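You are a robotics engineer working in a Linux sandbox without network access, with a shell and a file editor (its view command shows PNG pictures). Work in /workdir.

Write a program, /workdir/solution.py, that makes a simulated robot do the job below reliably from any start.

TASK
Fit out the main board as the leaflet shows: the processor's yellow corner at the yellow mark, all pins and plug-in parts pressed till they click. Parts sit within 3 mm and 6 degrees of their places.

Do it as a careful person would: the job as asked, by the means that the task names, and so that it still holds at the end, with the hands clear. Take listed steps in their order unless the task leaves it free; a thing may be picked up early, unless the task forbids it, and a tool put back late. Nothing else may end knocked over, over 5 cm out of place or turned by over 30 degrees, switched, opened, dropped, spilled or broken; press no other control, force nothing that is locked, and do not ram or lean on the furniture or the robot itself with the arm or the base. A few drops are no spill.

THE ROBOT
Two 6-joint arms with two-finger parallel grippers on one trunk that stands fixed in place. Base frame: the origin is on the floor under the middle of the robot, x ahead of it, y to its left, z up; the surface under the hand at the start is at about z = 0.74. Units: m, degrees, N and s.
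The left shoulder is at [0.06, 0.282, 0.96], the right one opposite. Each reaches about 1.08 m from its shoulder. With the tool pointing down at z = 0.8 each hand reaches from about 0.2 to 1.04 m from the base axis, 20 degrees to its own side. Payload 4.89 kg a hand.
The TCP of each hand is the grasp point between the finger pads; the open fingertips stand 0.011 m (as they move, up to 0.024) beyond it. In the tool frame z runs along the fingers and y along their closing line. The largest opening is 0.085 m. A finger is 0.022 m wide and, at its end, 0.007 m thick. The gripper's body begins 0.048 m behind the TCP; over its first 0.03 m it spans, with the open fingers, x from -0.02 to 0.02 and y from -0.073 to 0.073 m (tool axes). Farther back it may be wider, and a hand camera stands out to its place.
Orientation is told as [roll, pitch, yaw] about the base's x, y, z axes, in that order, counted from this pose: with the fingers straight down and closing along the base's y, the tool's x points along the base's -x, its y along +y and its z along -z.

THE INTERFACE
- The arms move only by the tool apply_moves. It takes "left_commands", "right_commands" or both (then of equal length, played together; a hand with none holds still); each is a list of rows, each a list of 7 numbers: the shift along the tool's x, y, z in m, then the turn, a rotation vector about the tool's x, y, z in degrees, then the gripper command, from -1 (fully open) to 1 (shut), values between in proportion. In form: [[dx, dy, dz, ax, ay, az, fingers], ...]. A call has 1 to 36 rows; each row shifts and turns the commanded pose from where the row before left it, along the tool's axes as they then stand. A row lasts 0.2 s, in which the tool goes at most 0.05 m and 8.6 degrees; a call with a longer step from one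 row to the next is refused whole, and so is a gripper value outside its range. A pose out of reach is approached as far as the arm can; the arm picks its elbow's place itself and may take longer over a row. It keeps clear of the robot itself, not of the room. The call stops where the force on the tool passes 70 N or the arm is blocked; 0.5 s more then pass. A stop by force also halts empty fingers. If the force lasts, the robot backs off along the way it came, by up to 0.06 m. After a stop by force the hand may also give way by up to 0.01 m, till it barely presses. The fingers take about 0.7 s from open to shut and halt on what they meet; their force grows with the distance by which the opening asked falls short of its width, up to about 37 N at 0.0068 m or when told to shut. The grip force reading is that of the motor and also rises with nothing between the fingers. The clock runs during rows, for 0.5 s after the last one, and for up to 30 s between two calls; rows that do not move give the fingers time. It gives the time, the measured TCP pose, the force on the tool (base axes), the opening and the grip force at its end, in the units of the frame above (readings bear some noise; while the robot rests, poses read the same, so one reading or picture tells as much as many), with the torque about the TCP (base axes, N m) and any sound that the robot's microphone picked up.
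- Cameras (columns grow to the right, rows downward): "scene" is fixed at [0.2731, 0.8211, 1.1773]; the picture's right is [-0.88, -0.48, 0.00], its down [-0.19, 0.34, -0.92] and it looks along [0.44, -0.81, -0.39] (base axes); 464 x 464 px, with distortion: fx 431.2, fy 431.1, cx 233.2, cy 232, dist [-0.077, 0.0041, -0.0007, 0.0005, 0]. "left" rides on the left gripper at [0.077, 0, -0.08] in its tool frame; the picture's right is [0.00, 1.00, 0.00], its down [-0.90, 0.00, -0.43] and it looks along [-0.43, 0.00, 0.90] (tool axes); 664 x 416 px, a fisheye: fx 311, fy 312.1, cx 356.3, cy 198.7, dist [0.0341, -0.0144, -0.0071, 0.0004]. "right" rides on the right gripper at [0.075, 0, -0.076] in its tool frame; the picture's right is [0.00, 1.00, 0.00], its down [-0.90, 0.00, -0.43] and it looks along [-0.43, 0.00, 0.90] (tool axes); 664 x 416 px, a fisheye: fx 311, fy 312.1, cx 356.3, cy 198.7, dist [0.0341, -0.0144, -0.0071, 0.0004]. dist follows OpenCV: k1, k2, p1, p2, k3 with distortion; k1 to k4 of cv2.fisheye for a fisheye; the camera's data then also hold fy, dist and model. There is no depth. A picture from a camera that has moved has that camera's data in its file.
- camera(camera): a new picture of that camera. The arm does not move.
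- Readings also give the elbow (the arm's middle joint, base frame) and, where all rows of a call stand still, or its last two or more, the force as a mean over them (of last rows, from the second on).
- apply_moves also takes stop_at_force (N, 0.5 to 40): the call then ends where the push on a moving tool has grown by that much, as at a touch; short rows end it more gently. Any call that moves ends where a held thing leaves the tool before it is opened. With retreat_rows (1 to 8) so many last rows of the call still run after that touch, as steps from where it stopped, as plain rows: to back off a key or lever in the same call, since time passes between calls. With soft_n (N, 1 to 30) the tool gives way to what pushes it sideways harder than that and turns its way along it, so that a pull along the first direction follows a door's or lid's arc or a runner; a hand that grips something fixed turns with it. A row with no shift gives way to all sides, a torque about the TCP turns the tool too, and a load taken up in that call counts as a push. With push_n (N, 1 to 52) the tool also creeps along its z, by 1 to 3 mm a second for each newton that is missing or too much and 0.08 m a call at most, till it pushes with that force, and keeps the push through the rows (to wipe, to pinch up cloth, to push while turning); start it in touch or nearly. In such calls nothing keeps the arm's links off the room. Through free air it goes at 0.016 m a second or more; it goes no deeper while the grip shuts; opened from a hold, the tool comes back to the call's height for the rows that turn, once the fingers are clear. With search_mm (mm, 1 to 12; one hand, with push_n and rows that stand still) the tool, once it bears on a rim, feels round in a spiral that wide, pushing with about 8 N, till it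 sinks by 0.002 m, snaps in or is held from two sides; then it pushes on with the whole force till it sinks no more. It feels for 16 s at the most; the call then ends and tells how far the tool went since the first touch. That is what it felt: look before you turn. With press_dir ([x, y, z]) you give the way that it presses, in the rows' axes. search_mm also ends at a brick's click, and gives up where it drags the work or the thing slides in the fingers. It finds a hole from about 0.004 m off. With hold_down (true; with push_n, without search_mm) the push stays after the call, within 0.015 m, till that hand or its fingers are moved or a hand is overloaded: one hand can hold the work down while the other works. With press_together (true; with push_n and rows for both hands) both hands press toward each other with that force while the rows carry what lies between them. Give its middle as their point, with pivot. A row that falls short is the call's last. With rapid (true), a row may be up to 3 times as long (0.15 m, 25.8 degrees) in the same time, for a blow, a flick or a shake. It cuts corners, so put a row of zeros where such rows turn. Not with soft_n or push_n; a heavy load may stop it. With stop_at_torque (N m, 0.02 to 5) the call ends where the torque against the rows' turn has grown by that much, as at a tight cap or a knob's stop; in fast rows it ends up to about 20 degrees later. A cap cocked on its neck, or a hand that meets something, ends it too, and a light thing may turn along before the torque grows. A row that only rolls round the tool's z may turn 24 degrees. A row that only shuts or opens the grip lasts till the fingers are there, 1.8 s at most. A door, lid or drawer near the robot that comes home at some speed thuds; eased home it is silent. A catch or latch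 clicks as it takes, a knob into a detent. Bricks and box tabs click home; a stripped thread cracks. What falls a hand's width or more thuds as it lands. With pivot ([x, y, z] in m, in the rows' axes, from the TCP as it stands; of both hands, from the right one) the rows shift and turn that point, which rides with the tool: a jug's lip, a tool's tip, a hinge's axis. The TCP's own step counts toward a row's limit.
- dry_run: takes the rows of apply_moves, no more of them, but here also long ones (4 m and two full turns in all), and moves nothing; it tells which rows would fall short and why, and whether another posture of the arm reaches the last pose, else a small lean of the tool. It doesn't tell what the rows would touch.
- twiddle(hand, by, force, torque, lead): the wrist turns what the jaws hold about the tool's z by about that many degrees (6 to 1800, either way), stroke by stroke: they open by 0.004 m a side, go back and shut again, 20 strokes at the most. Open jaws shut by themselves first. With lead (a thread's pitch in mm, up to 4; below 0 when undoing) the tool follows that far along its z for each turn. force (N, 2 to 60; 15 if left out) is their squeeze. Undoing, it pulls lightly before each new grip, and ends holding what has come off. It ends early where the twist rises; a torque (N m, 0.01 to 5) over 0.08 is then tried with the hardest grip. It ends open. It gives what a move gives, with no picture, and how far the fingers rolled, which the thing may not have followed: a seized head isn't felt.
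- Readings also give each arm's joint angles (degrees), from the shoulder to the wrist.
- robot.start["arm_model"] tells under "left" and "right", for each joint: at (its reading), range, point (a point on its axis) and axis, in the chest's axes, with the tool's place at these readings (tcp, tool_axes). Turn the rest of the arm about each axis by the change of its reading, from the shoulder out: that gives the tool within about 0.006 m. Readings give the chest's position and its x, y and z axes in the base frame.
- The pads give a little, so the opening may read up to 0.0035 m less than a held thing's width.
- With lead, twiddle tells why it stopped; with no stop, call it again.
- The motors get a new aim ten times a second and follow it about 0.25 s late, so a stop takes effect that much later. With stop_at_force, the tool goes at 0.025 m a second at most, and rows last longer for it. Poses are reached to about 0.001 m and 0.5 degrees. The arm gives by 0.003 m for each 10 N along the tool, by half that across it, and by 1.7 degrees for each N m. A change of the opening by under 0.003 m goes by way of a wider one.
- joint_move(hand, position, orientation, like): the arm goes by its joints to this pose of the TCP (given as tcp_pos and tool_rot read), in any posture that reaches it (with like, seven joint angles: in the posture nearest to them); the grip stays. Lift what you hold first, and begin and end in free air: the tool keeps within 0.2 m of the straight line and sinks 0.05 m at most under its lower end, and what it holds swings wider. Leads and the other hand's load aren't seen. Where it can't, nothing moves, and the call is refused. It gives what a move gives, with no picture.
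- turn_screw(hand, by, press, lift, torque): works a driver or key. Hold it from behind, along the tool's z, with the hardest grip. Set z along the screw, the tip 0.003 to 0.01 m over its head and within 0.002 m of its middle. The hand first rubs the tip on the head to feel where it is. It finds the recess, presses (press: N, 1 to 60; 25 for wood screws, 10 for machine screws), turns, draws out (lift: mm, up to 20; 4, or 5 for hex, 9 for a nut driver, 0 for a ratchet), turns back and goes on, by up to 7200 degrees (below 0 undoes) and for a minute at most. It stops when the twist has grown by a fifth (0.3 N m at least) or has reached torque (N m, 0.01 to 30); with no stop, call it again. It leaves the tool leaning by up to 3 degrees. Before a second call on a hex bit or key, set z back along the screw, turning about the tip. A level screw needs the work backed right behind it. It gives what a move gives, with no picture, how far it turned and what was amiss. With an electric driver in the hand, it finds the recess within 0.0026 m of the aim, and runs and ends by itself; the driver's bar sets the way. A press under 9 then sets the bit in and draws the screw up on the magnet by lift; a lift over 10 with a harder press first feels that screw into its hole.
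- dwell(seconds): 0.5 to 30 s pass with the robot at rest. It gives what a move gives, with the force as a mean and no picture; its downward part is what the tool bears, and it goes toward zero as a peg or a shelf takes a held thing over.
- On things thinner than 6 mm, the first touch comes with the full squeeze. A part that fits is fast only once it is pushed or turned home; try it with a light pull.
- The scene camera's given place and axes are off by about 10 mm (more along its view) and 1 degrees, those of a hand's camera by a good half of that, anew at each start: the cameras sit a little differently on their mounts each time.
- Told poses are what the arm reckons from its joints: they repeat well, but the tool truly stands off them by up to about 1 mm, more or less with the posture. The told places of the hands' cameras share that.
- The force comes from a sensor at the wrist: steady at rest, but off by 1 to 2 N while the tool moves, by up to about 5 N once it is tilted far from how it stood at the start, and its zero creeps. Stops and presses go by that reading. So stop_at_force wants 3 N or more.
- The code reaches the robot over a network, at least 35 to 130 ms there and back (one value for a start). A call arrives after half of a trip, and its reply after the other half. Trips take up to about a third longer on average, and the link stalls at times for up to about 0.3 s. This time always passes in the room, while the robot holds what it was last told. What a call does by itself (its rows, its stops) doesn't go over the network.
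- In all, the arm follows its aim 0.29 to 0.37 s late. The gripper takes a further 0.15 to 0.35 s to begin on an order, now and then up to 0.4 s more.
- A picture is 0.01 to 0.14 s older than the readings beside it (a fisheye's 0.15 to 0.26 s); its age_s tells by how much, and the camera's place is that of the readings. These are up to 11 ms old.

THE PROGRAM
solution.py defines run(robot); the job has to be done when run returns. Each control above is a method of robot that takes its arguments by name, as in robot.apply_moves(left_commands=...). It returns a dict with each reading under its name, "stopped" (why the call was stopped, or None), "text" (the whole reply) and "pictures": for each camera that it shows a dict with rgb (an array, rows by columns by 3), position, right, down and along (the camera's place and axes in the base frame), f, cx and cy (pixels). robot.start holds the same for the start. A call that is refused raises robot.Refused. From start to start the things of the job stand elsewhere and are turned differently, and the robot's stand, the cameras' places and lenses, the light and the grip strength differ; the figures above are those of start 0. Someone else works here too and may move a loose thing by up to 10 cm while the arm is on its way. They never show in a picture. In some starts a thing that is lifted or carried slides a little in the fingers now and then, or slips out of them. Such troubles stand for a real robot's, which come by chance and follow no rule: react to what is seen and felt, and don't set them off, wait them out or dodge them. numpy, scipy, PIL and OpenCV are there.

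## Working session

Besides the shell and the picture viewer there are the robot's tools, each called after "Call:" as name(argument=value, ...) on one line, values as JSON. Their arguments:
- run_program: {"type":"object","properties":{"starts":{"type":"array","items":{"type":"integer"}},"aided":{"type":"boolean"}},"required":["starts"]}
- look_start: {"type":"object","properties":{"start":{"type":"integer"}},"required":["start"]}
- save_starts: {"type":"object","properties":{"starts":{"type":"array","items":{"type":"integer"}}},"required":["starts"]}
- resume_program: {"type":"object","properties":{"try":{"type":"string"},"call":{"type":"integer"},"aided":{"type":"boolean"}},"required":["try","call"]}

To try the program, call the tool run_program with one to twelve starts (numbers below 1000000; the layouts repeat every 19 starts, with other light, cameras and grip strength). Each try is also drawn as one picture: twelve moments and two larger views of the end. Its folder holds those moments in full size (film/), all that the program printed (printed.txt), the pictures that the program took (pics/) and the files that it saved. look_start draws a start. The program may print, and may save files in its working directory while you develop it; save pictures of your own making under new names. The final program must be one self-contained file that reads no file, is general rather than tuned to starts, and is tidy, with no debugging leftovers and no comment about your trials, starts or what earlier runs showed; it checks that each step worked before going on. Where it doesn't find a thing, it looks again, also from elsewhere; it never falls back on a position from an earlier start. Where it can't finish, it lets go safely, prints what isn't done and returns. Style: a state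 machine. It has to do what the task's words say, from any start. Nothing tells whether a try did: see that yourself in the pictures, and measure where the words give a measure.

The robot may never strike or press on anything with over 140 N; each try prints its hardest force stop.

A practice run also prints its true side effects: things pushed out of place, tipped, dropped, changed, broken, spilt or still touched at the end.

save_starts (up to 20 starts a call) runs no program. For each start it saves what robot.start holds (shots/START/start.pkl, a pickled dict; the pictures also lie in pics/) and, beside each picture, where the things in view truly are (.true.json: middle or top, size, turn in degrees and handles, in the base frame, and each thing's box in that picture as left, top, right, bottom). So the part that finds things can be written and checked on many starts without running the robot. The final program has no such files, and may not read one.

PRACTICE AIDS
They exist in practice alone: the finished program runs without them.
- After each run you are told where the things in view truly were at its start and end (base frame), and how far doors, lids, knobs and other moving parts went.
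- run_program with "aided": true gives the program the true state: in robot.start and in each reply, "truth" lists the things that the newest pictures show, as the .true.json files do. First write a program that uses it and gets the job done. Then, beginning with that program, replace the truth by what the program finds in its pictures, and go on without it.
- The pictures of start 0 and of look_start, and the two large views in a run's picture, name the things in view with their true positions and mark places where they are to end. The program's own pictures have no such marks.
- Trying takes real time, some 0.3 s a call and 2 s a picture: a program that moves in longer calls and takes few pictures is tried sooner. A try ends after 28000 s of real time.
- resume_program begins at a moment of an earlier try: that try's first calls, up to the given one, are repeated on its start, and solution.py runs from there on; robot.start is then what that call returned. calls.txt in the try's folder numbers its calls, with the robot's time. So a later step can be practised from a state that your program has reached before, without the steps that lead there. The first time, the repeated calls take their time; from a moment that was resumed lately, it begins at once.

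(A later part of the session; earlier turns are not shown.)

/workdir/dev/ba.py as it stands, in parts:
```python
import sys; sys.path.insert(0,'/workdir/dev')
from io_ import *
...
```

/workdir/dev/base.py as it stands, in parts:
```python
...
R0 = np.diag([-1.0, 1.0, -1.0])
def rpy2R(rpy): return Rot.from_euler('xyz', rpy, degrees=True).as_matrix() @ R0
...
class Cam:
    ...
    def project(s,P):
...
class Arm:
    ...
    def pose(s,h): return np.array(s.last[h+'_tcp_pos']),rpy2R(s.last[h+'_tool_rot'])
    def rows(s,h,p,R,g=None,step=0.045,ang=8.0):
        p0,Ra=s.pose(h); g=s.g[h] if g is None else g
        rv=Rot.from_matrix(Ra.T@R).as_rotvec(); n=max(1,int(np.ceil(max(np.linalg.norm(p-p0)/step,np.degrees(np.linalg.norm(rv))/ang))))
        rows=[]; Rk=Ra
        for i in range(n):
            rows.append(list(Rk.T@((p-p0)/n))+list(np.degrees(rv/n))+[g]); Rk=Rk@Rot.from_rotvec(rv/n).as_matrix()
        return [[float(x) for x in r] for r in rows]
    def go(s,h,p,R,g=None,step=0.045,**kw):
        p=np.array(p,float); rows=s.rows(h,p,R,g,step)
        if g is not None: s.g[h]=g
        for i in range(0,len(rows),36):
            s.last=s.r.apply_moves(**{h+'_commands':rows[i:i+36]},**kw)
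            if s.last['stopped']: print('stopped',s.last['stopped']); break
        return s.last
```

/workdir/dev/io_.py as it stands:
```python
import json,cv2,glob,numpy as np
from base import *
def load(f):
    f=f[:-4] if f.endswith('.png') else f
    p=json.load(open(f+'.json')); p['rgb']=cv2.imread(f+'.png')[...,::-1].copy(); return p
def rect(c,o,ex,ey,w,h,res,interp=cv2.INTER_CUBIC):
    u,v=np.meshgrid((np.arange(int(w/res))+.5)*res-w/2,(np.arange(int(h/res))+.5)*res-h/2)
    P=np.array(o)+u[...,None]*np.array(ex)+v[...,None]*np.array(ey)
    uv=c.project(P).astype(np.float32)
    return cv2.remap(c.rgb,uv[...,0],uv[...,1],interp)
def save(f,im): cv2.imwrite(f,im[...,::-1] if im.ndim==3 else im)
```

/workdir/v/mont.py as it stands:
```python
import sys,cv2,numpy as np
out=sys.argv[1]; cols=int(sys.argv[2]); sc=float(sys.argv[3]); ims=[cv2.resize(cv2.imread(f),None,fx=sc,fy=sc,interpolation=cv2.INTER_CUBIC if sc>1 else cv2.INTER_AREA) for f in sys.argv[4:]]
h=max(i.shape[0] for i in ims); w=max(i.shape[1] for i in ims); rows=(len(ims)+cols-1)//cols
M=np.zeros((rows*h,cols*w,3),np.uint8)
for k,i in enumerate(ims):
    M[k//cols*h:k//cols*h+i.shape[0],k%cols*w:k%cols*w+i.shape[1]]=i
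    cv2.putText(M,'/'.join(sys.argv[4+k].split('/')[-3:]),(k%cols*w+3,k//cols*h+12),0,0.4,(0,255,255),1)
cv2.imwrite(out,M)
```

Call:
run_program(starts=[6,9])

```text
start 6: the program ran to its end; ended at 187 s after 191 calls; force stops 0; side effects: none; picture: runs/005_start6/film.png
truly, at the start (base frame, m): main board middle [0.62, 0.04, 0.759], turned -90.0 degrees; processor middle [0.664, -0.132, 0.759], turned -1.0 degrees; finned cooler middle [0.687, -0.262, 0.762], turned 92.0 degrees; push pin middle [0.465, -0.112, 0.746], turned 156.0 degrees; push pin middle [0.565, -0.127, 0.751], turned -11.0 degrees; push pin middle [0.582, -0.22, 0.751], turned -83.0 degrees; push pin middle [0.617, -0.253, 0.751], turned 151.0 degrees; memory card middle [0.501, -0.18, 0.761], turned -91.0 degrees; memory card middle [0.536, -0.181, 0.761], turned -91.0 degrees; sound card middle [0.793, 0.234, 0.744], turned -147.0 degrees; network card middle [0.439, 0.012, 0.742], turned -118.0 degrees; square heat sink middle [0.81, 0.315, 0.75], turned 71.0 degrees; narrow heat sink middle [0.378, 0.213, 0.751], turned 83.0 degrees; disk module middle [0.578, 0.318, 0.766], turned -90.0 degrees; security module middle [0.578, 0.268, 0.76], turned -90.0 degrees; boot stick middle [0.578, 0.218, 0.766], turned -90.0 degrees
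truly, at the end (base frame, m): main board middle [0.62, 0.04, 0.759], turned -90.0 degrees; processor middle [0.664, -0.132, 0.759], turned -1.0 degrees; finned cooler middle [0.687, -0.262, 0.762], turned 92.0 degrees; push pin middle [0.465, -0.112, 0.746], turned 156.0 degrees; push pin middle [0.565, -0.127, 0.751], turned -11.0 degrees; push pin middle [0.582, -0.22, 0.751], turned -83.0 degrees; push pin middle [0.617, -0.253, 0.751], turned 151.0 degrees; memory card middle [0.501, -0.18, 0.761], turned -91.0 degrees; memory card middle [0.536, -0.181, 0.761], turned -91.0 degrees; sound card middle [0.793, 0.234, 0.744], turned -147.0 degrees; network card middle [0.439, 0.012, 0.742], turned -118.0 degrees; square heat sink middle [0.81, 0.315, 0.75], turned 71.0 degrees; narrow heat sink middle [0.378, 0.213, 0.751], turned 83.0 degrees; disk module middle [0.578, 0.318, 0.766], turned -90.0 degrees; security module middle [0.578, 0.268, 0.76], turned -90.0 degrees; boot stick middle [0.578, 0.218, 0.766], turned -90.0 degrees
.1, -53.3]
[ 0.3  -0.18  0.  ] [ 0.2  -0.28  0.2 ] [0.1  0.3  0.03] [-0.5, -0.7, 0.4] [31.0, 37.2, 0.0, 90.9, 125.3, 94.2, -58.8]
[-0.8   0.82 -0.2 ] [-1.    0.32 -0.4 ] [ 0.2  -0.2   0.08] [-0.2, -0.9, 0.1] [24.7, 31.7, 0.0, 101.3, 131.0, 94.8, -65.1]
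[ 0.4   0.12 -0.5 ] [ 0.3   0.02 -0.2 ] [-0.2   0.1   0.11] [-0.2, -0.4, 0.4] [20.6, 42.6, 0.0, 81.2, 122.1, 94.5, -69.3]
[-0.1   0.02  0.1 ] [-0.2   0.52  0.  ] [-0.2   0.1   0.11] [-0.6, -0.5, 0.4] [26.3, 47.9, 0.0, 71.2, 116.8, 94.3, -63.5]
[-0.6  -0.88 -0.6 ] [-0.4  -0.78 -0.5 ] [ 0.2   0.2  -0.38] [-0.7, 0.1, 0.5] [31.6, 54.9, 0.0, 57.3, 109.4, 94.4, -58.7]
[-0.52  0.27 -0.38] [-0.42  0.07 -0.48] [ 0.03 -0.34  0.3 ] [2.0, 0.1, 0.2] [13.6, 34.1, 0.0, 90.1, 118.8, 70.9, 72.9]
[0.32 0.07 0.31] [ 0.22 -0.23  0.31] [0.1  0.38 0.04] [-1.2, -0.3, -0.1] [33.6, 37.8, 0.0, 86.0, 122.1, 109.8, 93.8]
[-0.15  0.19  0.19] [-0.45 -0.01  0.49] [-0.03 -0.45 -0.2 ] [-1.2, -0.4, 3.0] [24.4, 58.0, 0.0, 46.3, 74.8, 93.1, 85.0]
[-0.25  0.08 -0.01] [ 0.25 -0.12 -0.11] [-0.09  0.05  0.1 ] [1.9, 0.1, -3.9] [20.5, 30.2, 0.0, 119.8, 179.6, 85.3, 81.9]
-1 0.0853 0.1 169.4
-0.5 0.0645 0.0 171.8
0 0.0425 0.1 174.3
0.5 0.0213 0.1 176.9
0.8 0.0085 0.1 179.3
1 0.0 21.3 181.7
-1 0.0853 0.0 184.6
taken
clock: 187.4
left_tcp_pos: [0.5012, 0.4489, 1.0498]
left_tool_rot: [-0.1, 0.1, 0.0]
left_contact_force: [0.0, -0.6, 0.1]
left_moment: [0.09, 0.01, -0.01]
left_opening: 0.0853
left_grip_force: 0.0
left_joint angles: [-21.4, -8.1, 0.0, 111.2, 102.9, 89.9, -21.4]
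left_elbow: [0.0071, 0.3919, 1.381]
right_tcp_pos: [0.4995, -0.4503, 1.0497]
right_tool_rot: [0.0, -0.1, -0.1]
right_contact_force: [0.0, 0.9, 0.4]
right_moment: [-0.12, -0.02, -0.02]
right_opening: 0.0853
right_grip_force: 0.0
right_joint angles: [-21.7, -8.5, 0.0, 111.5, 103.2, 89.9, -21.6]
right_elbow: [0.004, -0.3899, 1.38]
left joints allow a turn about the tool's z of: [150.0, -190.0]
chest position: [0.0001, 0.0001, 0.9599]
chest axes: [[1.0, 0.0, 0.0], [0.0, 1.0, 0.0], [0.0, 0.0, 1.0]]
dict_keys(['stopped', 'text', 'taken', 'pictures', 'st']) dict_keys(['stopped', 'text', 'clock', 'left_tcp_pos', 'left_tool_rot', 'left_contact_force', 'left_moment', 'left_opening', 'left_grip_force', 'left_joint angles', 'left_elbow', 'right_tcp_pos', 'right_tool_rot', 'right_contact_force', 'right_moment', 'right_opening', 'right_grip_force', 'right_joint angles', 'right_elbow', "left joints allow a turn about the tool's z of", 'chest position', 'chest axes', 'pictures'])
1798018960.0520368

start 9: the program ran to its end; ended at 191 s after 191 calls; force stops 0; side effects: none; picture: runs/005_start9/film.png
truly, at the start (base frame, m): main board middle [0.62, 0.04, 0.759], turned -90.0 degrees; processor middle [0.746, -0.14, 0.759], turned 1.0 degrees; finned cooler middle [0.523, -0.157, 0.76], turned 0.0 degrees; push pin middle [0.661, -0.091, 0.746], turned 83.0 degrees; push pin middle [0.65, -0.204, 0.751], turned 157.0 degrees; push pin middle [0.696, -0.174, 0.751], turned -56.0 degrees; push pin middle [0.704, -0.269, 0.751], turned -161.0 degrees; memory card middle [0.585, -0.196, 0.761], turned -89.0 degrees; memory card middle [0.62, -0.195, 0.761], turned -89.0 degrees; sound card middle [0.787, 0.252, 0.741], turned -95.0 degrees; network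 card middle [0.623, 0.305, 0.749], turned -96.0 degrees; square heat sink middle [0.763, 0.003, 0.75], turned 140.0 degrees; narrow heat sink middle [0.419, 0.042, 0.751], turned 38.0 degrees; disk module middle [0.573, 0.339, 0.766], turned -96.0 degrees; security module middle [0.568, 0.289, 0.76], turned -96.0 degrees; boot stick middle [0.563, 0.239, 0.766], turned -96.0 degrees
truly, at the end (base frame, m): main board middle [0.62, 0.04, 0.759], turned -90.0 degrees; processor middle [0.746, -0.14, 0.759], turned 1.0 degrees; finned cooler middle [0.523, -0.157, 0.76], turned 0.0 degrees; push pin middle [0.661, -0.091, 0.746], turned 83.0 degrees; push pin middle [0.65, -0.204, 0.751], turned 157.0 degrees; push pin middle [0.696, -0.174, 0.751], turned -56.0 degrees; push pin middle [0.704, -0.269, 0.751], turned -161.0 degrees; memory card middle [0.585, -0.196, 0.761], turned -89.0 degrees; memory card middle [0.62, -0.195, 0.761], turned -89.0 degrees; sound card middle [0.787, 0.252, 0.741], turned -95.0 degrees; network card middle [0.623, 0.305, 0.749], turned -96.0 degrees; square heat sink middle [0.759, 0.084, 0.75], turned 142.0 degrees; narrow heat sink middle [0.419, 0.042, 0.751], turned 38.0 degrees; disk module middle [0.573, 0.339, 0.766], turned -96.0 degrees; security module middle [0.568, 0.289, 0.76], turned -96.0 degrees; boot stick middle [0.563, 0.239, 0.766], turned -96.0 degrees
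3.8, -53.0]
[ 0.3   0.02 -0.4 ] [ 0.4   0.12 -0.4 ] [ 0.2   0.2  -0.08] [0.3, -0.3, 0.0] [31.0, 37.3, 0.0, 91.0, 125.4, 94.4, -59.0]
[ 0.3  -0.68 -0.2 ] [ 0.3  -0.68 -0.2 ] [-0.1  -0.4  -0.13] [0.0, 0.0, -0.2] [24.7, 31.8, 0.0, 101.2, 131.3, 94.6, -65.3]
[-0.4   0.32  0.3 ] [-0.3   0.32  0.3 ] [-0.2   0.1  -0.19] [0.2, -0.1, -0.1] [20.6, 42.5, 0.0, 81.4, 122.2, 94.5, -69.5]
[ 0.3   1.72 -0.6 ] [ 0.3   1.82 -0.7 ] [0.3  0.1  0.41] [-0.1, -0.2, 0.0] [26.3, 48.0, 0.0, 71.0, 116.5, 94.6, -63.2]
[-0.3  -0.78  0.1 ] [-0.1  -0.18  0.4 ] [-0.1   0.1  -0.09] [0.5, 0.0, -0.1] [31.5, 54.7, 0.0, 57.7, 109.7, 94.2, -58.5]
[ 0.48 -1.13 -0.58] [ 0.48 -1.23 -0.58] [-0.09 -0.16 -0.13] [0.8, 0.3, -0.1] [13.6, 34.4, 0.0, 89.6, 118.3, 70.8, 72.6]
[-0.18  0.27 -0.49] [-0.18  0.17 -0.39] [0.05 0.08 0.03] [0.4, -0.4, 0.6] [33.6, 37.7, 0.0, 86.3, 122.6, 110.0, 93.8]
[0.15 0.19 0.49] [ 0.35  0.29 -0.21] [ 0.09 -0.05 -0.1 ] [-0.4, 0.6, 1.1] [24.3, 58.4, 0.0, 45.6, 74.2, 93.0, 85.0]
[-0.75 -0.02  0.39] [-0.25 -0.22  0.19] [0.14 0.04 0.  ] [0.6, -1.2, -0.5] [20.6, 30.1, 0.0, 119.8, 179.5, 85.4, 81.8]
-1 0.0852 0.1 173.4
-0.5 0.0644 0.0 176.0
0 0.0423 0.1 178.4
0.5 0.0213 0.2 180.7
0.8 0.0088 0.1 183.3
1 0.0 28.1 185.5
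-1 0.0852 0.1 188.3
taken
clock: 191.0
left_tcp_pos: [0.4987, 0.4504, 1.0504]
left_tool_rot: [0.0, 0.0, 0.3]
left_contact_force: [0.6, -0.4, 0.0]
left_moment: [0.05, 0.06, 0.0]
left_opening: 0.0852
left_grip_force: 0.1
left_joint angles: [-21.7, -8.6, 0.0, 111.5, 103.0, 89.9, -21.5]
left_elbow: [0.004, 0.3899, 1.3799]
right_tcp_pos: [0.5007, -0.4504, 1.0492]
right_tool_rot: [0.3, -0.1, 0.0]
right_contact_force: [0.0, 0.1, -0.4]
right_moment: [-0.01, 0.0, -0.01]
right_opening: 0.0852
right_grip_force: 0.2
right_joint angles: [-21.8, -8.3, 0.0, 111.4, 103.2, 89.7, -21.8]
right_elbow: [0.006, -0.3909, 1.3809]
left joints allow a turn about the tool's z of: [150.0, -190.0]
chest position: [0.0001, -0.0001, 0.9599]
chest axes: [[1.0, 0.0, -0.0001], [0.0, 1.0, 0.0], [0.0001, 0.0, 1.0]]
dict_keys(['stopped', 'text', 'taken', 'pictures', 'st']) dict_keys(['stopped', 'text', 'clock', 'left_tcp_pos', 'left_tool_rot', 'left_contact_force', 'left_moment', 'left_opening', 'left_grip_force', 'left_joint angles', 'left_elbow', 'right_tcp_pos', 'right_tool_rot', 'right_contact_force', 'right_moment', 'right_opening', 'right_grip_force', 'right_joint angles', 'right_elbow', "left joints allow a turn about the tool's z of", 'chest position', 'chest axes', 'pictures'])
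1798018968.8332999
```

```bash
cd /workdir; ls runs/ runs/005_start6
```

```text
runs/:
002_start1
003_start0
004_start0
005_start6
005_start9

runs/005_start6:
calls.txt
film
film.png
log.pkl
pics
printed.txt
solution.py
```

```bash
cd /workdir; head -3 runs/005_start6/printed.txt; cat runs/005_start6/pics/003_right.json; (python3 dev/ba.py runs/005_start6 > /tmp/a.txt &  python3 dev/ba.py runs/005_start9 > /tmp/b.txt; wait); cut -c1-200 /tmp/a.txt | head -40; cut -c1-200 /tmp/b.txt | head -12
```

```text
/workdir/runs/005_start6 2 1798018714.3699212
[-0.54 -0.5   0.22] [-0.74 -0.7  -0.18] [ 0.09 -0.2   0.07] [0.8, -0.3, -0.8] [25.0, 50.7, 0.0, 56.4, 89.1, 81.7, 23.6]
[0.85 0.1  0.91] [0.85 0.1  0.61] [-0.09  0.3   0.17] [-0.7, 0.0, 1.0] [34.4, 33.6, 0.0, 99.2, 149.2, 101.0, 32.6]
2051
obs 10665 median err 0.17956552340974088 inl 0.8280356305672761 per view [  4   0 207 108 188 233 205 201 227 119 160 143 181  76  78 174 157 175 123 129 173 129 226 120 105 117  66  70  65  28  13  1
 227 145 153 128 192  94 188 114  88 182 162 148 147  71 238 151 119 145 112 112 105 100 114 113 115]
he mm [-0.25 -0.36 -8.21] deg [ 0.25 -0.4  -0.45] f% -0.008514267869480435 c [-0.38  0.07]
he mm [-1.95  3.6   2.36] deg [-0.02 -0.12  0.27] f% 0.0677522549946686 c [-0.23  0.07]
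obs 10665 median err 0.1794078872466973 inl 0.8286919831223629 per view [  4   0 207 108 189 233 205 201 227 120 160 143 179  76  78 174 157 174 123 130 172 128 226 119 105 117  67  72  66  30  17  19
 227 145 153 128 191  94 188 114  89 182 162 148 147  70 238 151 119 145 112 111 105  99 112 113 115]
he mm [-0.21 -0.36 -8.24] deg [ 0.26 -0.34 -0.44] f% -1.3187722717497533e-09 c [-0.  0.]
he mm [-1.9   3.62  2.48] deg [-0.01 -0.08  0.27] f% 1.9901599064726644e-09 c [-0. -0.]
s/000_left.png [ 0.07 -0.04  0.06] [-0.02 -0.02  0.01]
/000_right.png [0. 0. 0.] [0. 0. 0.]
/004_right.png [-0.17  0.17  0.05] [ 0.    0.   -0.01]
/008_right.png [-0.02 -0.2  -0.04] [-0.    0.01 -0.  ]
/011_right.png [-0.25  0.23 -0.16] [-0.02 -0.03 -0.  ]
/015_right.png [-0.24 -0.28  0.11] [ 0.06 -0.    0.02]
/018_right.png [-0.07 -0.17 -0.11] [-0.01 -0.    0.01]
/022_right.png [-0.24 -0.12  0.08] [ 0.02 -0.   -0.02]
/025_right.png [-0.16  0.07  0.09] [-0.    0.03  0.01]
/028_right.png [-0.35 -0.04  0.51] [-0.03 -0.01  0.  ]
/032_right.png [-0.15  0.06  0.16] [ 0.03  0.03 -0.01]
/035_right.png [-0.26  0.21 -0.17] [-0.   -0.03 -0.01]
/039_right.png [-0.46  0.18 -0.03] [ 0.02  0.01 -0.01]
/042_right.png [-0.03  0.35 -0.26] [ 0.03 -0.04  0.02]
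/046_right.png [-0.34  0.22 -0.07] [-0.    0.01 -0.02]
/049_right.png [0.13 0.2  0.08] [-0.06  0.03  0.01]
/053_right.png [-0.32  0.21 -0.02] [-0.03 -0.02 -0.01]
/056_right.png [-0.12  0.2   0.09] [ 0.02 -0.03  0.03]
/060_right.png [-0.15  0.35  0.09] [-0.01  0.02 -0.05]
/063_right.png [-0.22  0.19  0.2 ] [-0.04 -0.03  0.02]
/066_right.png [-0.25  0.31  0.11] [ 0.03 -0.03 -0.02]
/070_right.png [-0.08  0.4  -0.11] [ 0.   -0.01 -0.01]
/074_right.png [-0.1   0.03 -0.  ] [-0.    0.03 -0.03]
/077_right.png [-0.55 -0.1   0.  ] [ 0.02 -0.03  0.03]
/081_right.png [-0.23 -0.07 -0.27] [ 0.    0.01 -0.02]
/084_right.png [-0.51 -0.08  0.32] [-0.   -0.    0.05]
(array([  1,   1,   0,   8,   0,   2,   3,   6,   7,   4,   5,   3,   6,   4,   3,   4,   6,   6,   6,   6,   4,   6,   8,   6,   6,  10,   8,   4,   9,  11,
         9,  14,   9,   9,  12,  11,  14,   8,  13,   9,  15,  13,  17,  13,  12,  14,  28,  35, 103, 425,  66,  35,  32,  23,  21,  22,  18,  26,  34,  30]), array([0.73, 0.74, 0.74, 0.74, 0.74, 0.74
       0.75, 0.75, 0.75, 0.75, 0.75, 0.75, 0.75, 0.75, 0.75, 0.75, 0.75, 0.75, 0.75, 0.75, 0.75, 0.75, 0.76, 0.76, 0.76, 0.76, 0.76, 0.76, 0.76, 0.76, 0.76,
       0.76, 0.76, 0.76, 0.76, 0.76, 0.76, 0.76, 0.76, 0.76, 0.76, 0.76]))
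1841
obs 9267 median err 0.1843325174177323 inl 0.7991798856156254 per view [  0   0 221 134 207 234 222 266 230  87 118  82 225 137 129 195 202 206 105  96 195 148 253 174 147 135 104 109 108  75  53  51 
 158  83  96  73 122  39 104  69  56 136 131  88  91  43 141  87  56  76  55  31  13  24  43  48  49]
he mm [ 3.78  3.61 10.63] deg [-0.27 -0.21 -0.14] f% 0.07770676102029266 c [-0.2   0.22]
he mm [-2.05  0.54 -2.12] deg [-0.33  0.27 -0.05] f% 0.1301472713930836 c [0.06 0.35]
obs 9267 median err 0.18449952768600894 inl 0.7990719758282077 per view [  0   0 221 134 206 234 222 265 230  87 118  82 223 136 130 195 202 206 104  96 194 149 254 174 147 135 103 108 108  74  53  51
 157  83  95  73 121  39 105  68  56 136 131  88  90  43 141  87  56  76  58  31  14  25  45  50  50]
he mm [ 3.81  3.56 10.75] deg [-0.24 -0.17 -0.13] f% 9.645532666287314e-10 c [-0.  0.]
he mm [-2.05  0.48 -1.91] deg [-0.28  0.26 -0.05] f% 9.277020637440878e-10 c [0. 0.]
s/000_left.png [0. 0. 0.] [0. 0. 0.]
/000_right.png [0. 0. 0.] [0. 0. 0.]
/005_right.png [-0.56  0.35  0.18] [ 0.02  0.01 -0.03]cat: runs/005_start6/pics/003_right.json: No such file or directory
```

```bash
cd /workdir; cat > dev/ortho.py <<'EOF'
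import sys; sys.path.insert(0,'/workdir/dev')
from io_ import *
def gmask(c):
    m=np.zeros(c.rgb.shape[:2],np.uint8); m[3:-3,3:-3]=1
    yy,xx=np.mgrid[:416,:664]; m[np.hypot(xx-c.K[0,2],yy-c.K[1,2])>330]=0
    m[(yy>235)&((np.abs(xx-c.K[0,2])>75))]=0; m[yy>355]=0
    return m
def ortho(cams,o,ex,ey,w,h,res,pw=12):
    u,v=np.meshgrid((np.arange(int(round(w/res)))+.5)*res-w/2,h/2-(np.arange(int(round(h/res)))+.5)*res)
    P=np.array(o)+u[...,None]*np.array(ex)+v[...,None]*np.array(ey); n=np.cross(ex,ey)
    acc=np.zeros(P.shape); W=np.zeros(P.shape[:2])
    for c in cams:
        uv=c.project(P).astype(np.float32); im=cv2.remap(c.rgb,uv[...,0],uv[...,1],cv2.INTER_CUBIC); m=cv2.remap(gmask(c),uv[...,0],uv[...,1],cv2.INTER_NEAREST)
        d=c.p-P; L=np.linalg.norm(d,axis=-1); wt=m*np.maximum(d@n/L,0)**pw/L**4
        acc+=im*wt[...,None]; W+=wt
    return (acc/(W[...,None]+1e-30)).astype(np.uint8)
def grid(im,cx,cy,res,step=0.01,gam=0.7):
    im=(255*(im/255.)**gam).astype(np.uint8); h,w=im.shape[:2]; ov=im.copy()
    for k in range(-40,40):
        x=int(round(w/2+(k*step-cx)/res-.5)); y=int(round(h/2-(k*step-cy)/res-.5))
        if 0<=x<w: cv2.line(ov,(x,0),(x,h),(255,255,0),1); cv2.putText(im,'%d'%round(k*step*1e3),(x+2,12),0,0.4,(255,255,0),1)
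        if 0<=y<h: cv2.line(ov,(0,y),(w,y),(255,255,0),1); cv2.putText(im,'%d'%round(k*step*1e3),(2,y-2),0,0.4,(255,255,0),1)
    return cv2.addWeighted(im,0.8,ov,0.2,0)
EOF
python3 -c "
import sys; sys.path.insert(0,'dev')
from ortho import *
fs,cc,X=pickle.load(open('runs/005_start6/ba.pkl','rb'))
m=(np.abs(X[:,2]-0.7597)<0.001)&(np.abs(X[:,0]-.62)<.1)&(np.abs(X[:,1]-.04)<.12); A=np.c_[X[m,:2]-[.62,.04],np.ones(m.sum())]; print(np.linalg.lstsq(A,X[m,2],rcond=None)[0])
im=ortho(cc[2:],[0.62,0.04,0.765],[0,-1,0],[1,0,0],0.256,0.216,0.00016,30)
save('v/o.png',grid(im,0,0,0.00016))
"
```

```text
[0.00129619 0.0007771  0.75969589]
```

View /workdir/v/o.png

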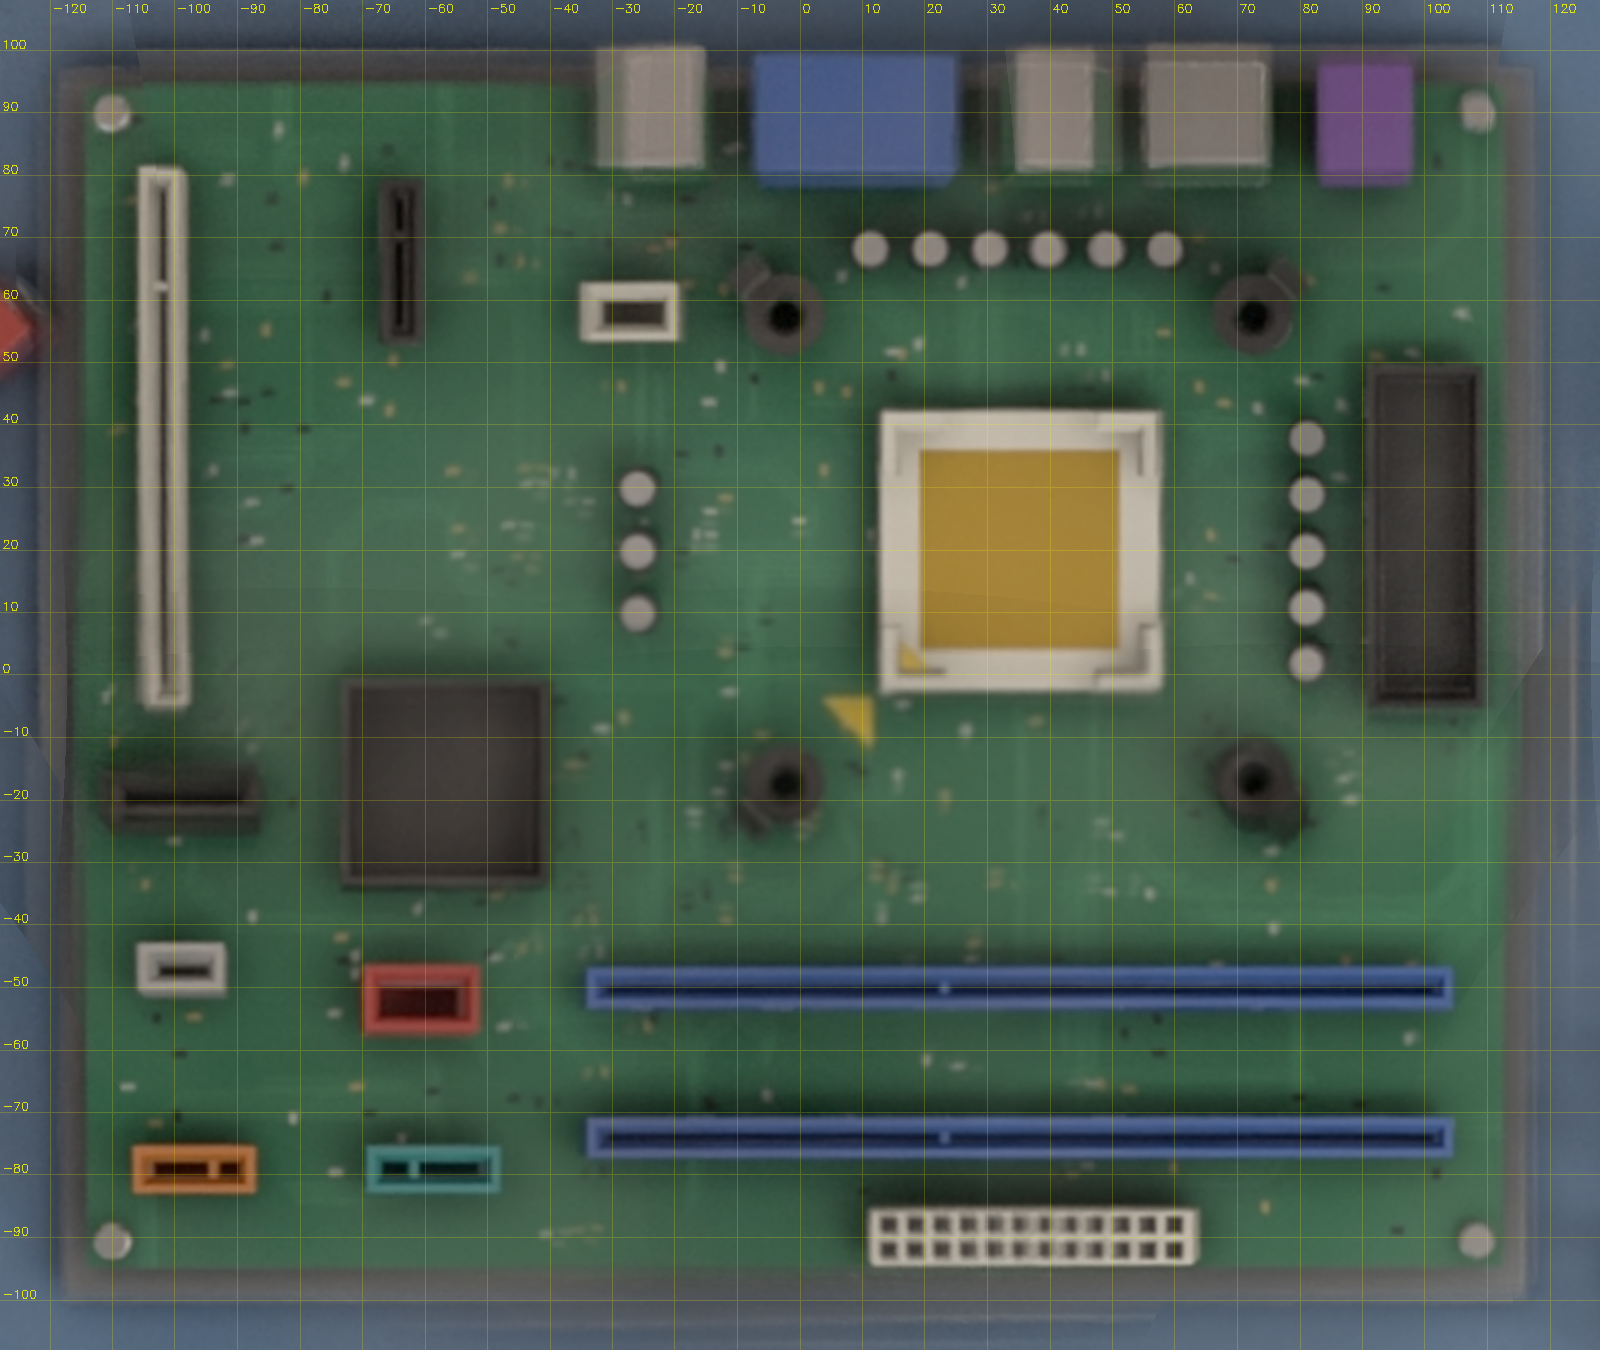

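```bash
cd /workdir; cat dev/base.py > solution.py; cat >> solution.py <<'EOF'
import time,os
def run(robot):
    np.set_printoptions(precision=2,suppress=True,linewidth=160)
    a=Arm(robot); log=[]
    def shot(h):
        a.last=robot.dwell(seconds=0.5); r=robot.camera(camera=h); log.append({k:v for k,v in r.items()}); 
        log[-1]['st']={k:v for k,v in a.last.items() if k!='pictures'}
    h='right'
    a.go('left',[0.5,0.45,1.05],rpy2R([0,0,0]))
    a.go(h,[0.62,0.0,0.85],rpy2R([0,0,0])); a.last=robot.dwell(seconds=0.5)
    p0,_=a.pose(h); cum=np.zeros(3); t0=time.time()
    def mv(d,rot=(0,0,0),n=1,**kw):
        nonlocal cum
        t=time.time(); c=a.last['clock']
        a.last=robot.apply_moves(right_commands=[[x/n/1000 for x in d]+[x/n for x in rot]+[-1]]*n+[[0]*6+[-1]],**kw); cum+=R0@np.array(d)
        print(d,rot,kw,'err',(a.pose(h)[0]-p0)*1e3-cum,a.last[h+'_tool_rot'],a.last[h+'_contact_force'],'%.1f %.1f'%(a.last['clock']-c,time.time()-t))
    for k in range(3): mv((0,0,0))
    for k in range(5): mv((0.2,0,0))
    for k in range(5): mv((-0.2,0,0))
    for k in range(5): mv((0,0.2,0))
    for k in range(3): mv((0,-0.5,0))
    for k in range(4): mv((0,0,5))
    for k in range(2): mv((0,0,-10))
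    for k in range(2): mv((0,0,10),n=5,stop_at_force=5)
    for k in range(2): mv((0,0,-10),n=2)
    for k in range(2): mv((0,30,0),n=2)
    for k in range(2): mv((0,-30,0),n=2)
    for k in range(4): mv((0,0,0),(0,0,0.2))
    for k in range(4): mv((0,0,0),(0.2,0,0))
    # gripper photos: right hand down, left hand looks from the side
    a.go('right',[0.45,-0.05,0.98],rpy2R([0,0,0]))
    RL=rpy2R([0,0,-90]); RL=Rot.from_euler('x',-65,degrees=True).as_matrix()@RL
    a.go('left',[0.45,0.2,1.08],RL); print(a.last['left_joint angles'],a.pose('left')[0])
    shot('left')
    a.go('left',[0.45,0.12,1.10],RL); print(a.last['left_joint angles'],a.pose('left')[0]); shot('left')
    for g in (0,1):
        a.go('right',[0.45,-0.05,0.98],rpy2R([0,0,0]),g=g); shot('left')
    for yaw in (90,135,-90):
        a.go('right',[0.45,-0.05,0.98],rpy2R([0,0,yaw]),g=1); shot('left')
    for g in (0,-1):
        a.go('right',[0.45,-0.05,0.98],rpy2R([0,0,-90]),g=g); shot('left')
    a.go('right',[0.45,-0.05,0.92],rpy2R([0,0,0]),g=-1); shot('left')
    a.go('right',[0.45,-0.05,0.98],rpy2R([0,0,90]),g=0.5); shot('left')
    for y in (0.06,0.02,-0.01):
        r=robot.dry_run(left_commands=a.rows('left',np.array([0.45,y,1.0]),RL)); print(r)
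    pickle.dump(log,open('log.pkl','wb')); print(time.time()-t0)
EOF
```

```text
(no output)
```

Call:
run_program(starts=[6], aided=true)

```text
start 6: the program ran to its end; ended at 91 s after 83 calls; force stops 0; side effects: none; picture: runs/006_start6/film.png
truly, at the start (base frame, m): main board middle [0.62, 0.04, 0.759], turned -90.0 degrees; processor middle [0.664, -0.132, 0.759], turned -1.0 degrees; finned cooler middle [0.687, -0.262, 0.762], turned 92.0 degrees; push pin middle [0.465, -0.112, 0.746], turned 156.0 degrees; push pin middle [0.565, -0.127, 0.751], turned -11.0 degrees; push pin middle [0.582, -0.22, 0.751], turned -83.0 degrees; push pin middle [0.617, -0.253, 0.751], turned 151.0 degrees; memory card middle [0.501, -0.18, 0.761], turned -91.0 degrees; memory card middle [0.536, -0.181, 0.761], turned -91.0 degrees; sound card middle [0.793, 0.234, 0.744], turned -147.0 degrees; network card middle [0.439, 0.012, 0.742], turned -118.0 degrees; square heat sink middle [0.81, 0.315, 0.75], turned 71.0 degrees; narrow heat sink middle [0.378, 0.213, 0.751], turned 83.0 degrees; disk module middle [0.578, 0.318, 0.766], turned -90.0 degrees; security module middle [0.578, 0.268, 0.76], turned -90.0 degrees; boot stick middle [0.578, 0.218, 0.766], turned -90.0 degrees
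truly, at the end (base frame, m): main board middle [0.62, 0.04, 0.759], turned -90.0 degrees; processor middle [0.664, -0.132, 0.759], turned -1.0 degrees; finned cooler middle [0.687, -0.262, 0.762], turned 92.0 degrees; push pin middle [0.465, -0.112, 0.746], turned 156.0 degrees; push pin middle [0.565, -0.127, 0.751], turned -11.0 degrees; push pin middle [0.582, -0.22, 0.751], turned -83.0 degrees; push pin middle [0.617, -0.253, 0.751], turned 151.0 degrees; memory card middle [0.501, -0.18, 0.761], turned -91.0 degrees; memory card middle [0.536, -0.181, 0.761], turned -91.0 degrees; sound card middle [0.793, 0.234, 0.744], turned -147.0 degrees; network card middle [0.439, 0.012, 0.742], turned -118.0 degrees; square heat sink middle [0.81, 0.315, 0.75], turned 71.0 degrees; narrow heat sink middle [0.378, 0.213, 0.751], turned 83.0 degrees; disk module middle [0.578, 0.318, 0.766], turned -90.0 degrees; security module middle [0.578, 0.268, 0.76], turned -90.0 degrees; boot stick middle [0.578, 0.218, 0.766], turned -90.0 degrees
, 'yaw': -90.0, 'tilt': 0, 'foot_top_z': [0.746, 0.786]}], 'pictures': {}}
{'stopped': None, 'text': 'every row is in reach', 'every row is in reach': '', 'truth': [{'name': 'main board', 'centre': [0.62, 0.04, 0.759], 'size': [0.244, 0.206, 0.038], 'yaw': -90.0, 'tilt': 0, 'foot_top_z': [0.74, 0.778]}, {'name': 'processor', 'centre': [0.664, -0.132, 0.759], 'size': [0.038, 0.038, 0.005], 'yaw': -1.0, 'tilt': 0, 'foot_top_z': [0.757, 0.762]}, {'name': 'finned cooler', 'centre': [0.687, -0.262, 0.762], 'size': [0.087, 0.087, 0.034], 'yaw': 92.0, 'tilt': 6, 'foot_top_z': [0.74, 0.784]}, {'name': 'push pin', 'centre': [0.465, -0.112, 0.746], 'size': [0.013, 0.013, 0.042], 'yaw': 156.0, 'tilt': 90, 'foot_top_z': [0.738, 0.754]}, {'name':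 'push pin', 'centre': [0.565, -0.127, 0.751], 'size': [0.013, 0.013, 0.042], 'yaw': -11.0, 'tilt': 90, 'foot_top_z': [0.743, 0.759]}, {'name': 'push pin', 'centre': [0.582, -0.22, 0.751], 'size': [0.013, 0.013, 0.042], 'yaw': -83.0, 'tilt': 90, 'foot_top_z': [0.743, 0.759]}, {'name': 'push pin', 'centre': [0.617, -0.253, 0.751], 'size': [0.013, 0.013, 0.042], 'yaw': 151.0, 'tilt': 90, 'foot_top_z': [0.743, 0.759]}, {'name': 'memory card', 'centre': [0.501, -0.18, 0.761], 'size': [0.133, 0.004, 0.031], 'yaw': -91.0, 'tilt': 0, 'foot_top_z': [0.746, 0.777]}, {'name': 'memory card', 'centre': [0.536, -0.181, 0.761], 'size': [0.133, 0.004, 0.031], 'yaw': -91.0, 'tilt': 0, 'foot_top_z': [0.746, 0.777]}, {'name': 'sound card', 'centre': [0.793, 0.234, 0.744], 'size': [0.018, 0.099, 0.064], 'yaw': -147.0, 'tilt': 84, 'foot_top_z': [0.725, 0.763]}, {'name': 'network card', 'centre': [0.439, 0.012, 0.742], 'size': [0.018, 0.075, 0.064], 'yaw': -118.0, 'tilt': 90, 'foot_top_z': [0.725, 0.758]}, {'name': 'square heat sink', 'centre': [0.81, 0.315, 0.75], 'size': [0.028, 0.028, 0.02], 'yaw': 71.0, 'tilt': 0, 'foot_top_z': [0.74, 0.76]}, {'name': 'narrow heat sink', 'centre': [0.378, 0.213, 0.751], 'size': [0.014, 0.05, 0.022], 'yaw': 83.0, 'tilt': 0, 'foot_top_z': [0.74, 0.762]}, {'name': 'disk module', 'centre': [0.578, 0.318, 0.766], 'size': [0.024, 0.007, 0.04], 'yaw': -90.0, 'tilt': 0, 'foot_top_z': [0.746, 0.786]}, {'name': 'security module', 'centre': [0.578, 0.268, 0.76], 'size': [0.02, 0.007, 0.028], 'yaw': -90.0, 'tilt': 0, 'foot_top_z': [0.746, 0.774]}, {'name': 'boot stick', 'centre': [0.578, 0.218, 0.766], 'size': [0.016, 0.008, 0.04], 'yaw': -90.0, 'tilt': 0, 'foot_top_z': [0.746, 0.786]}], 'pictures': {}}
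109.31417465209961
```

```bash
cd /workdir; cat runs/006_start6/printed.txt | cut -c1-400;  F=($(ls runs/006_start6/pics/*.png | grep -v 000_)); python3 v/mont.py v/m.png 3 1 ${F[@]}
```

```text
(0, 0, 0) (0, 0, 0) {} err [ 0.   0.  -0.1] [0.0, 0.0, 0.0] [0.1, 0.1, 0.5] 1.1 0.7
(0, 0, 0) (0, 0, 0) {} err [0. 0. 0.] [0.0, 0.0, 0.0] [0.0, 0.0, 0.3] 1.1 1.7
(0, 0, 0) (0, 0, 0) {} err [0.1 0.  0. ] [0.0, 0.0, 0.0] [-0.4, -0.2, 0.3] 1.1 0.8
(0.2, 0, 0) (0, 0, 0) {} err [0.3 0.  0. ] [0.0, 0.0, 0.0] [-0.3, -0.5, -0.1] 1.0 0.7
(0.2, 0, 0) (0, 0, 0) {} err [0.5 0.  0. ] [0.0, 0.0, 0.0] [-0.4, -0.3, -0.2] 1.1 0.7
(0.2, 0, 0) (0, 0, 0) {} err [0.7 0.  0. ] [0.0, 0.0, 0.0] [-0.2, -0.1, -0.4] 1.1 0.7
(0.2, 0, 0) (0, 0, 0) {} err [0.9 0.  0. ] [0.0, 0.0, 0.0] [-0.2, -0.6, -0.4] 1.1 1.3
(0.2, 0, 0) (0, 0, 0) {} err [ 0.3 -0.2  0.1] [0.0, 0.0, 0.0] [0.2, -0.1, -0.2] 1.1 0.8
(-0.2, 0, 0) (0, 0, 0) {} err [ 0.2 -0.2  0.1] [0.0, 0.0, 0.0] [0.2, -0.1, 0.0] 1.0 2.1
(-0.2, 0, 0) (0, 0, 0) {} err [0.7 0.  0.2] [0.0, 0.0, 0.0] [-0.2, 0.2, -0.3] 1.1 0.9
(-0.2, 0, 0) (0, 0, 0) {} err [0.5 0.1 0.3] [0.0, 0.0, 0.0] [0.0, 0.0, -0.1] 1.1 0.7
(-0.2, 0, 0) (0, 0, 0) {} err [0.3 0.  0.2] [0.0, 0.0, 0.0] [0.1, -0.1, -0.3] 1.1 1.4
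(-0.2, 0, 0) (0, 0, 0) {} err [0.1 0.  0.2] [0.0, 0.0, 0.0] [-0.1, 0.0, 0.0] 1.1 1.0
(0, 0.2, 0) (0, 0, 0) {} err [ 0.1 -0.2  0.2] [0.0, 0.0, 0.0] [0.0, -0.1, -0.2] 1.1 0.6
(0, 0.2, 0) (0, 0, 0) {} err [ 0.1 -0.4  0.2] [0.0, 0.0, 0.0] [0.0, 0.1, -0.3] 1.1 0.6
(0, 0.2, 0) (0, 0, 0) {} err [ 0.1 -0.6  0.2] [0.0, 0.0, 0.0] [-0.1, 0.1, -0.4] 1.0 0.6
(0, 0.2, 0) (0, 0, 0) {} err [0.8 0.7 0. ] [0.0, 0.0, 0.0] [-0.3, 0.2, 0.1] 1.1 1.4
(0, 0.2, 0) (0, 0, 0) {} err [0.8 0.5 0. ] [0.0, 0.0, 0.0] [-0.3, 0.2, 0.0] 1.1 0.7
(0, -0.5, 0) (0, 0, 0) {} err [ 1.  -0.3  0.1] [0.0, 0.0, 0.0] [-0.3, 0.1, 0.3] 1.1 0.9
(0, -0.5, 0) (0, 0, 0) {} err [1.  0.2 0.1] [0.0, 0.0, 0.0] [-0.4, 0.3, 0.3] 1.1 1.0
(0, -0.5, 0) (0, 0, 0) {} err [ 0.4 -0.1  0.2] [0.0, 0.0, 0.0] [0.0, 0.2, 0.3] 1.1 0.9
(0, 0, 5) (0, 0, 0) {} err [ 0.4 -0.4 -0. ] [0.0, 0.0, 0.0] [-0.7, 0.5, 0.6] 1.0 1.4
(0, 0, 5) (0, 0, 0) {} err [ 0.4 -0.2 -0. ] [0.0, 0.0, 0.0] [-0.3, 0.1, 0.4] 1.1 0.6
(0, 0, 5) (0, 0, 0) {} err [ 0.5 -0.3 -0.2] [0.0, 0.0, 0.0] [-0.3, 0.3, 0.7] 1.1 0.7
(0, 0, 5) (0, 0, 0) {} err [ 0.4 -0.3  0.3] [0.0, 0.0, 0.0] [0.2, -0.1, 0.9] 1.1 0.6
(0, 0, -10) (0, 0, 0) {} err [ 0.3 -0.2 -0.2] [0.0, 0.0, 0.0] [-0.2, -0.1, 0.0] 1.1 0.7
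(0, 0, -10) (0, 0, 0) {} err [ 0.3 -0.3  0.2] [0.0, 0.0, 0.0] [0.6, 0.3, -0.1] 1.0 1.5
(0, 0, 10) (0, 0, 0) {'stop_at_force': 5} err [ 0.4 -0.3  0.3] [0.0, 0.0, 0.0] [-0.7, 0.1, 0.4] 1.9 1.2
(0, 0, 10) (0, 0, 0) {'stop_at_force': 5} err [ 0.1 -0.2  0.4] [0.0, 0.0, 0.0] [-0.7, 0.1, 0.6] 1.9 1.2
(0, 0, -10) (0, 0, 0) {} err [ 0.2 -0.4  0.4] [0.0, 0.0, 0.0] [-0.6, 0.0, 0.1] 1.3 1.0
(0, 0, -10) (0, 0, 0) {} err [0.7 0.  0.2] [0.0, 0.0, 0.0] [0.0, 0.4, 0.0] 1.3 1.4
(0, 30, 0) (0, 0, 0) {} err [ 0.5  0.1 -0.1] [0.0, 0.0, 0.0] [-0.3, -0.1, -0.7] 1.3 1.1
(0, 30, 0) (0, 0, 0) {} err [0.  0.3 0.2] [0.0, 0.0, 0.0] [-0.5, 0.3, 0.5] 1.2 0.9
(0, -30, 0) (0, 0, 0) {} err [0.3 0.5 0.4] [0.0, 0.0, 0.0] [-0.4, 0.3, -0.2] 1.3 1.0
(0, -30, 0) (0, 0, 0) {} err [0.5 0.1 0.5] [0.0, 0.0, 0.0] [-0.2, 0.3, 0.4] 1.3 1.8
(0, 0, 0) (0, 0, 0.2) {} err [0.5 0.1 0.4] [0.0, 0.0, 0.0] [0.1, 0.5, 0.7] 1.1 0.8
(0, 0, 0) (0, 0, 0.2) {} err [0.5 0.2 0.4] [0.0, 0.0, -0.5] [-0.2, 0.3, 0.4] 1.1 0.8
(0, 0, 0) (0, 0, 0.2) {} err [0.5 0.2 0.4] [0.0, 0.0, -0.5] [-0.4, 0.1, 0.7] 1.0 0.9
(0, 0, 0) (0, 0, 0.2) {} err [0.5 0.2 0.4] [0.0, 0.0, -0.5] [-0.3, 0.0, 0.5] 1.1 0.9
(0, 0, 0) (0.2, 0, 0) {} err [0.5 0.2 0.4] [0.0, 0.0, -0.5] [0.0, 0.0, 0.6] 1.1 1.5
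(0, 0, 0) (0.2, 0, 0) {} err [0.5 0.2 0.5] [-0.5, -0.1, -1.0] [-0.4, 0.4, 0.4] 1.1 0.8
(0, 0, 0) (0.2, 0, 0) {} err [0.4 0.2 0.5] [-0.5, -0.1, -1.0] [-0.4, 0.2, 0.6] 1.1 0.7
(0, 0, 0) (0.2, 0, 0) {} err [0.5 0.3 0.5] [-0.5, -0.1, -1.0] [-0.2, 0.5, 0.6] 1.1 0.7
[-20.1, -11.3, 0.0, 121.5, 74.2, 31.6, -130.5] [0.45 0.2  1.08]
[-8.0, -11.7, 0.0, 123.3, 95.3, 26.4, -108.3] [0.45 0.12 1.1 ]
{'stopped': None, 'text': 'every row is in reach', 'every row is in reach': '', 'truth': [{'name': 'main board', 'centre': [0.62, 0.04, 0.759], 'size': [0.244, 0.206, 0.038], 'yaw': -90.0, 'tilt': 0, 'foot_top_z': [0.74, 0.778]}, {'name': 'processor', 'centre': [0.664, -0.132, 0.759], 'size': [0.038, 0.038, 0.005], 'yaw': -1.0, 'tilt': 0, 'foot_top_z': [0.757, 0.762]}, {'name': 'finned cooler', 'c
{'stopped': None, 'text': 'every row is in reach', 'every row is in reach': '', 'truth': [{'name': 'main board', 'centre': [0.62, 0.04, 0.759], 'size': [0.244, 0.206, 0.038], 'yaw': -90.0, 'tilt': 0, 'foot_top_z': [0.74, 0.778]}, {'name': 'processor', 'centre': [0.664, -0.132, 0.759], 'size': [0.038, 0.038, 0.005], 'yaw': -1.0, 'tilt': 0, 'foot_top_z': [0.757, 0.762]}, {'name': 'finned cooler', 'c
{'stopped': None, 'text': 'every row is in reach', 'every row is in reach': '', 'truth': [{'name': 'main board', 'centre': [0.62, 0.04, 0.759], 'size': [0.244, 0.206, 0.038], 'yaw': -90.0, 'tilt': 0, 'foot_top_z': [0.74, 0.778]}, {'name': 'processor', 'centre': [0.664, -0.132, 0.759], 'size': [0.038, 0.038, 0.005], 'yaw': -1.0, 'tilt': 0, 'foot_top_z': [0.757, 0.762]}, {'name': 'finned cooler', 'c
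109.31417465209961
```

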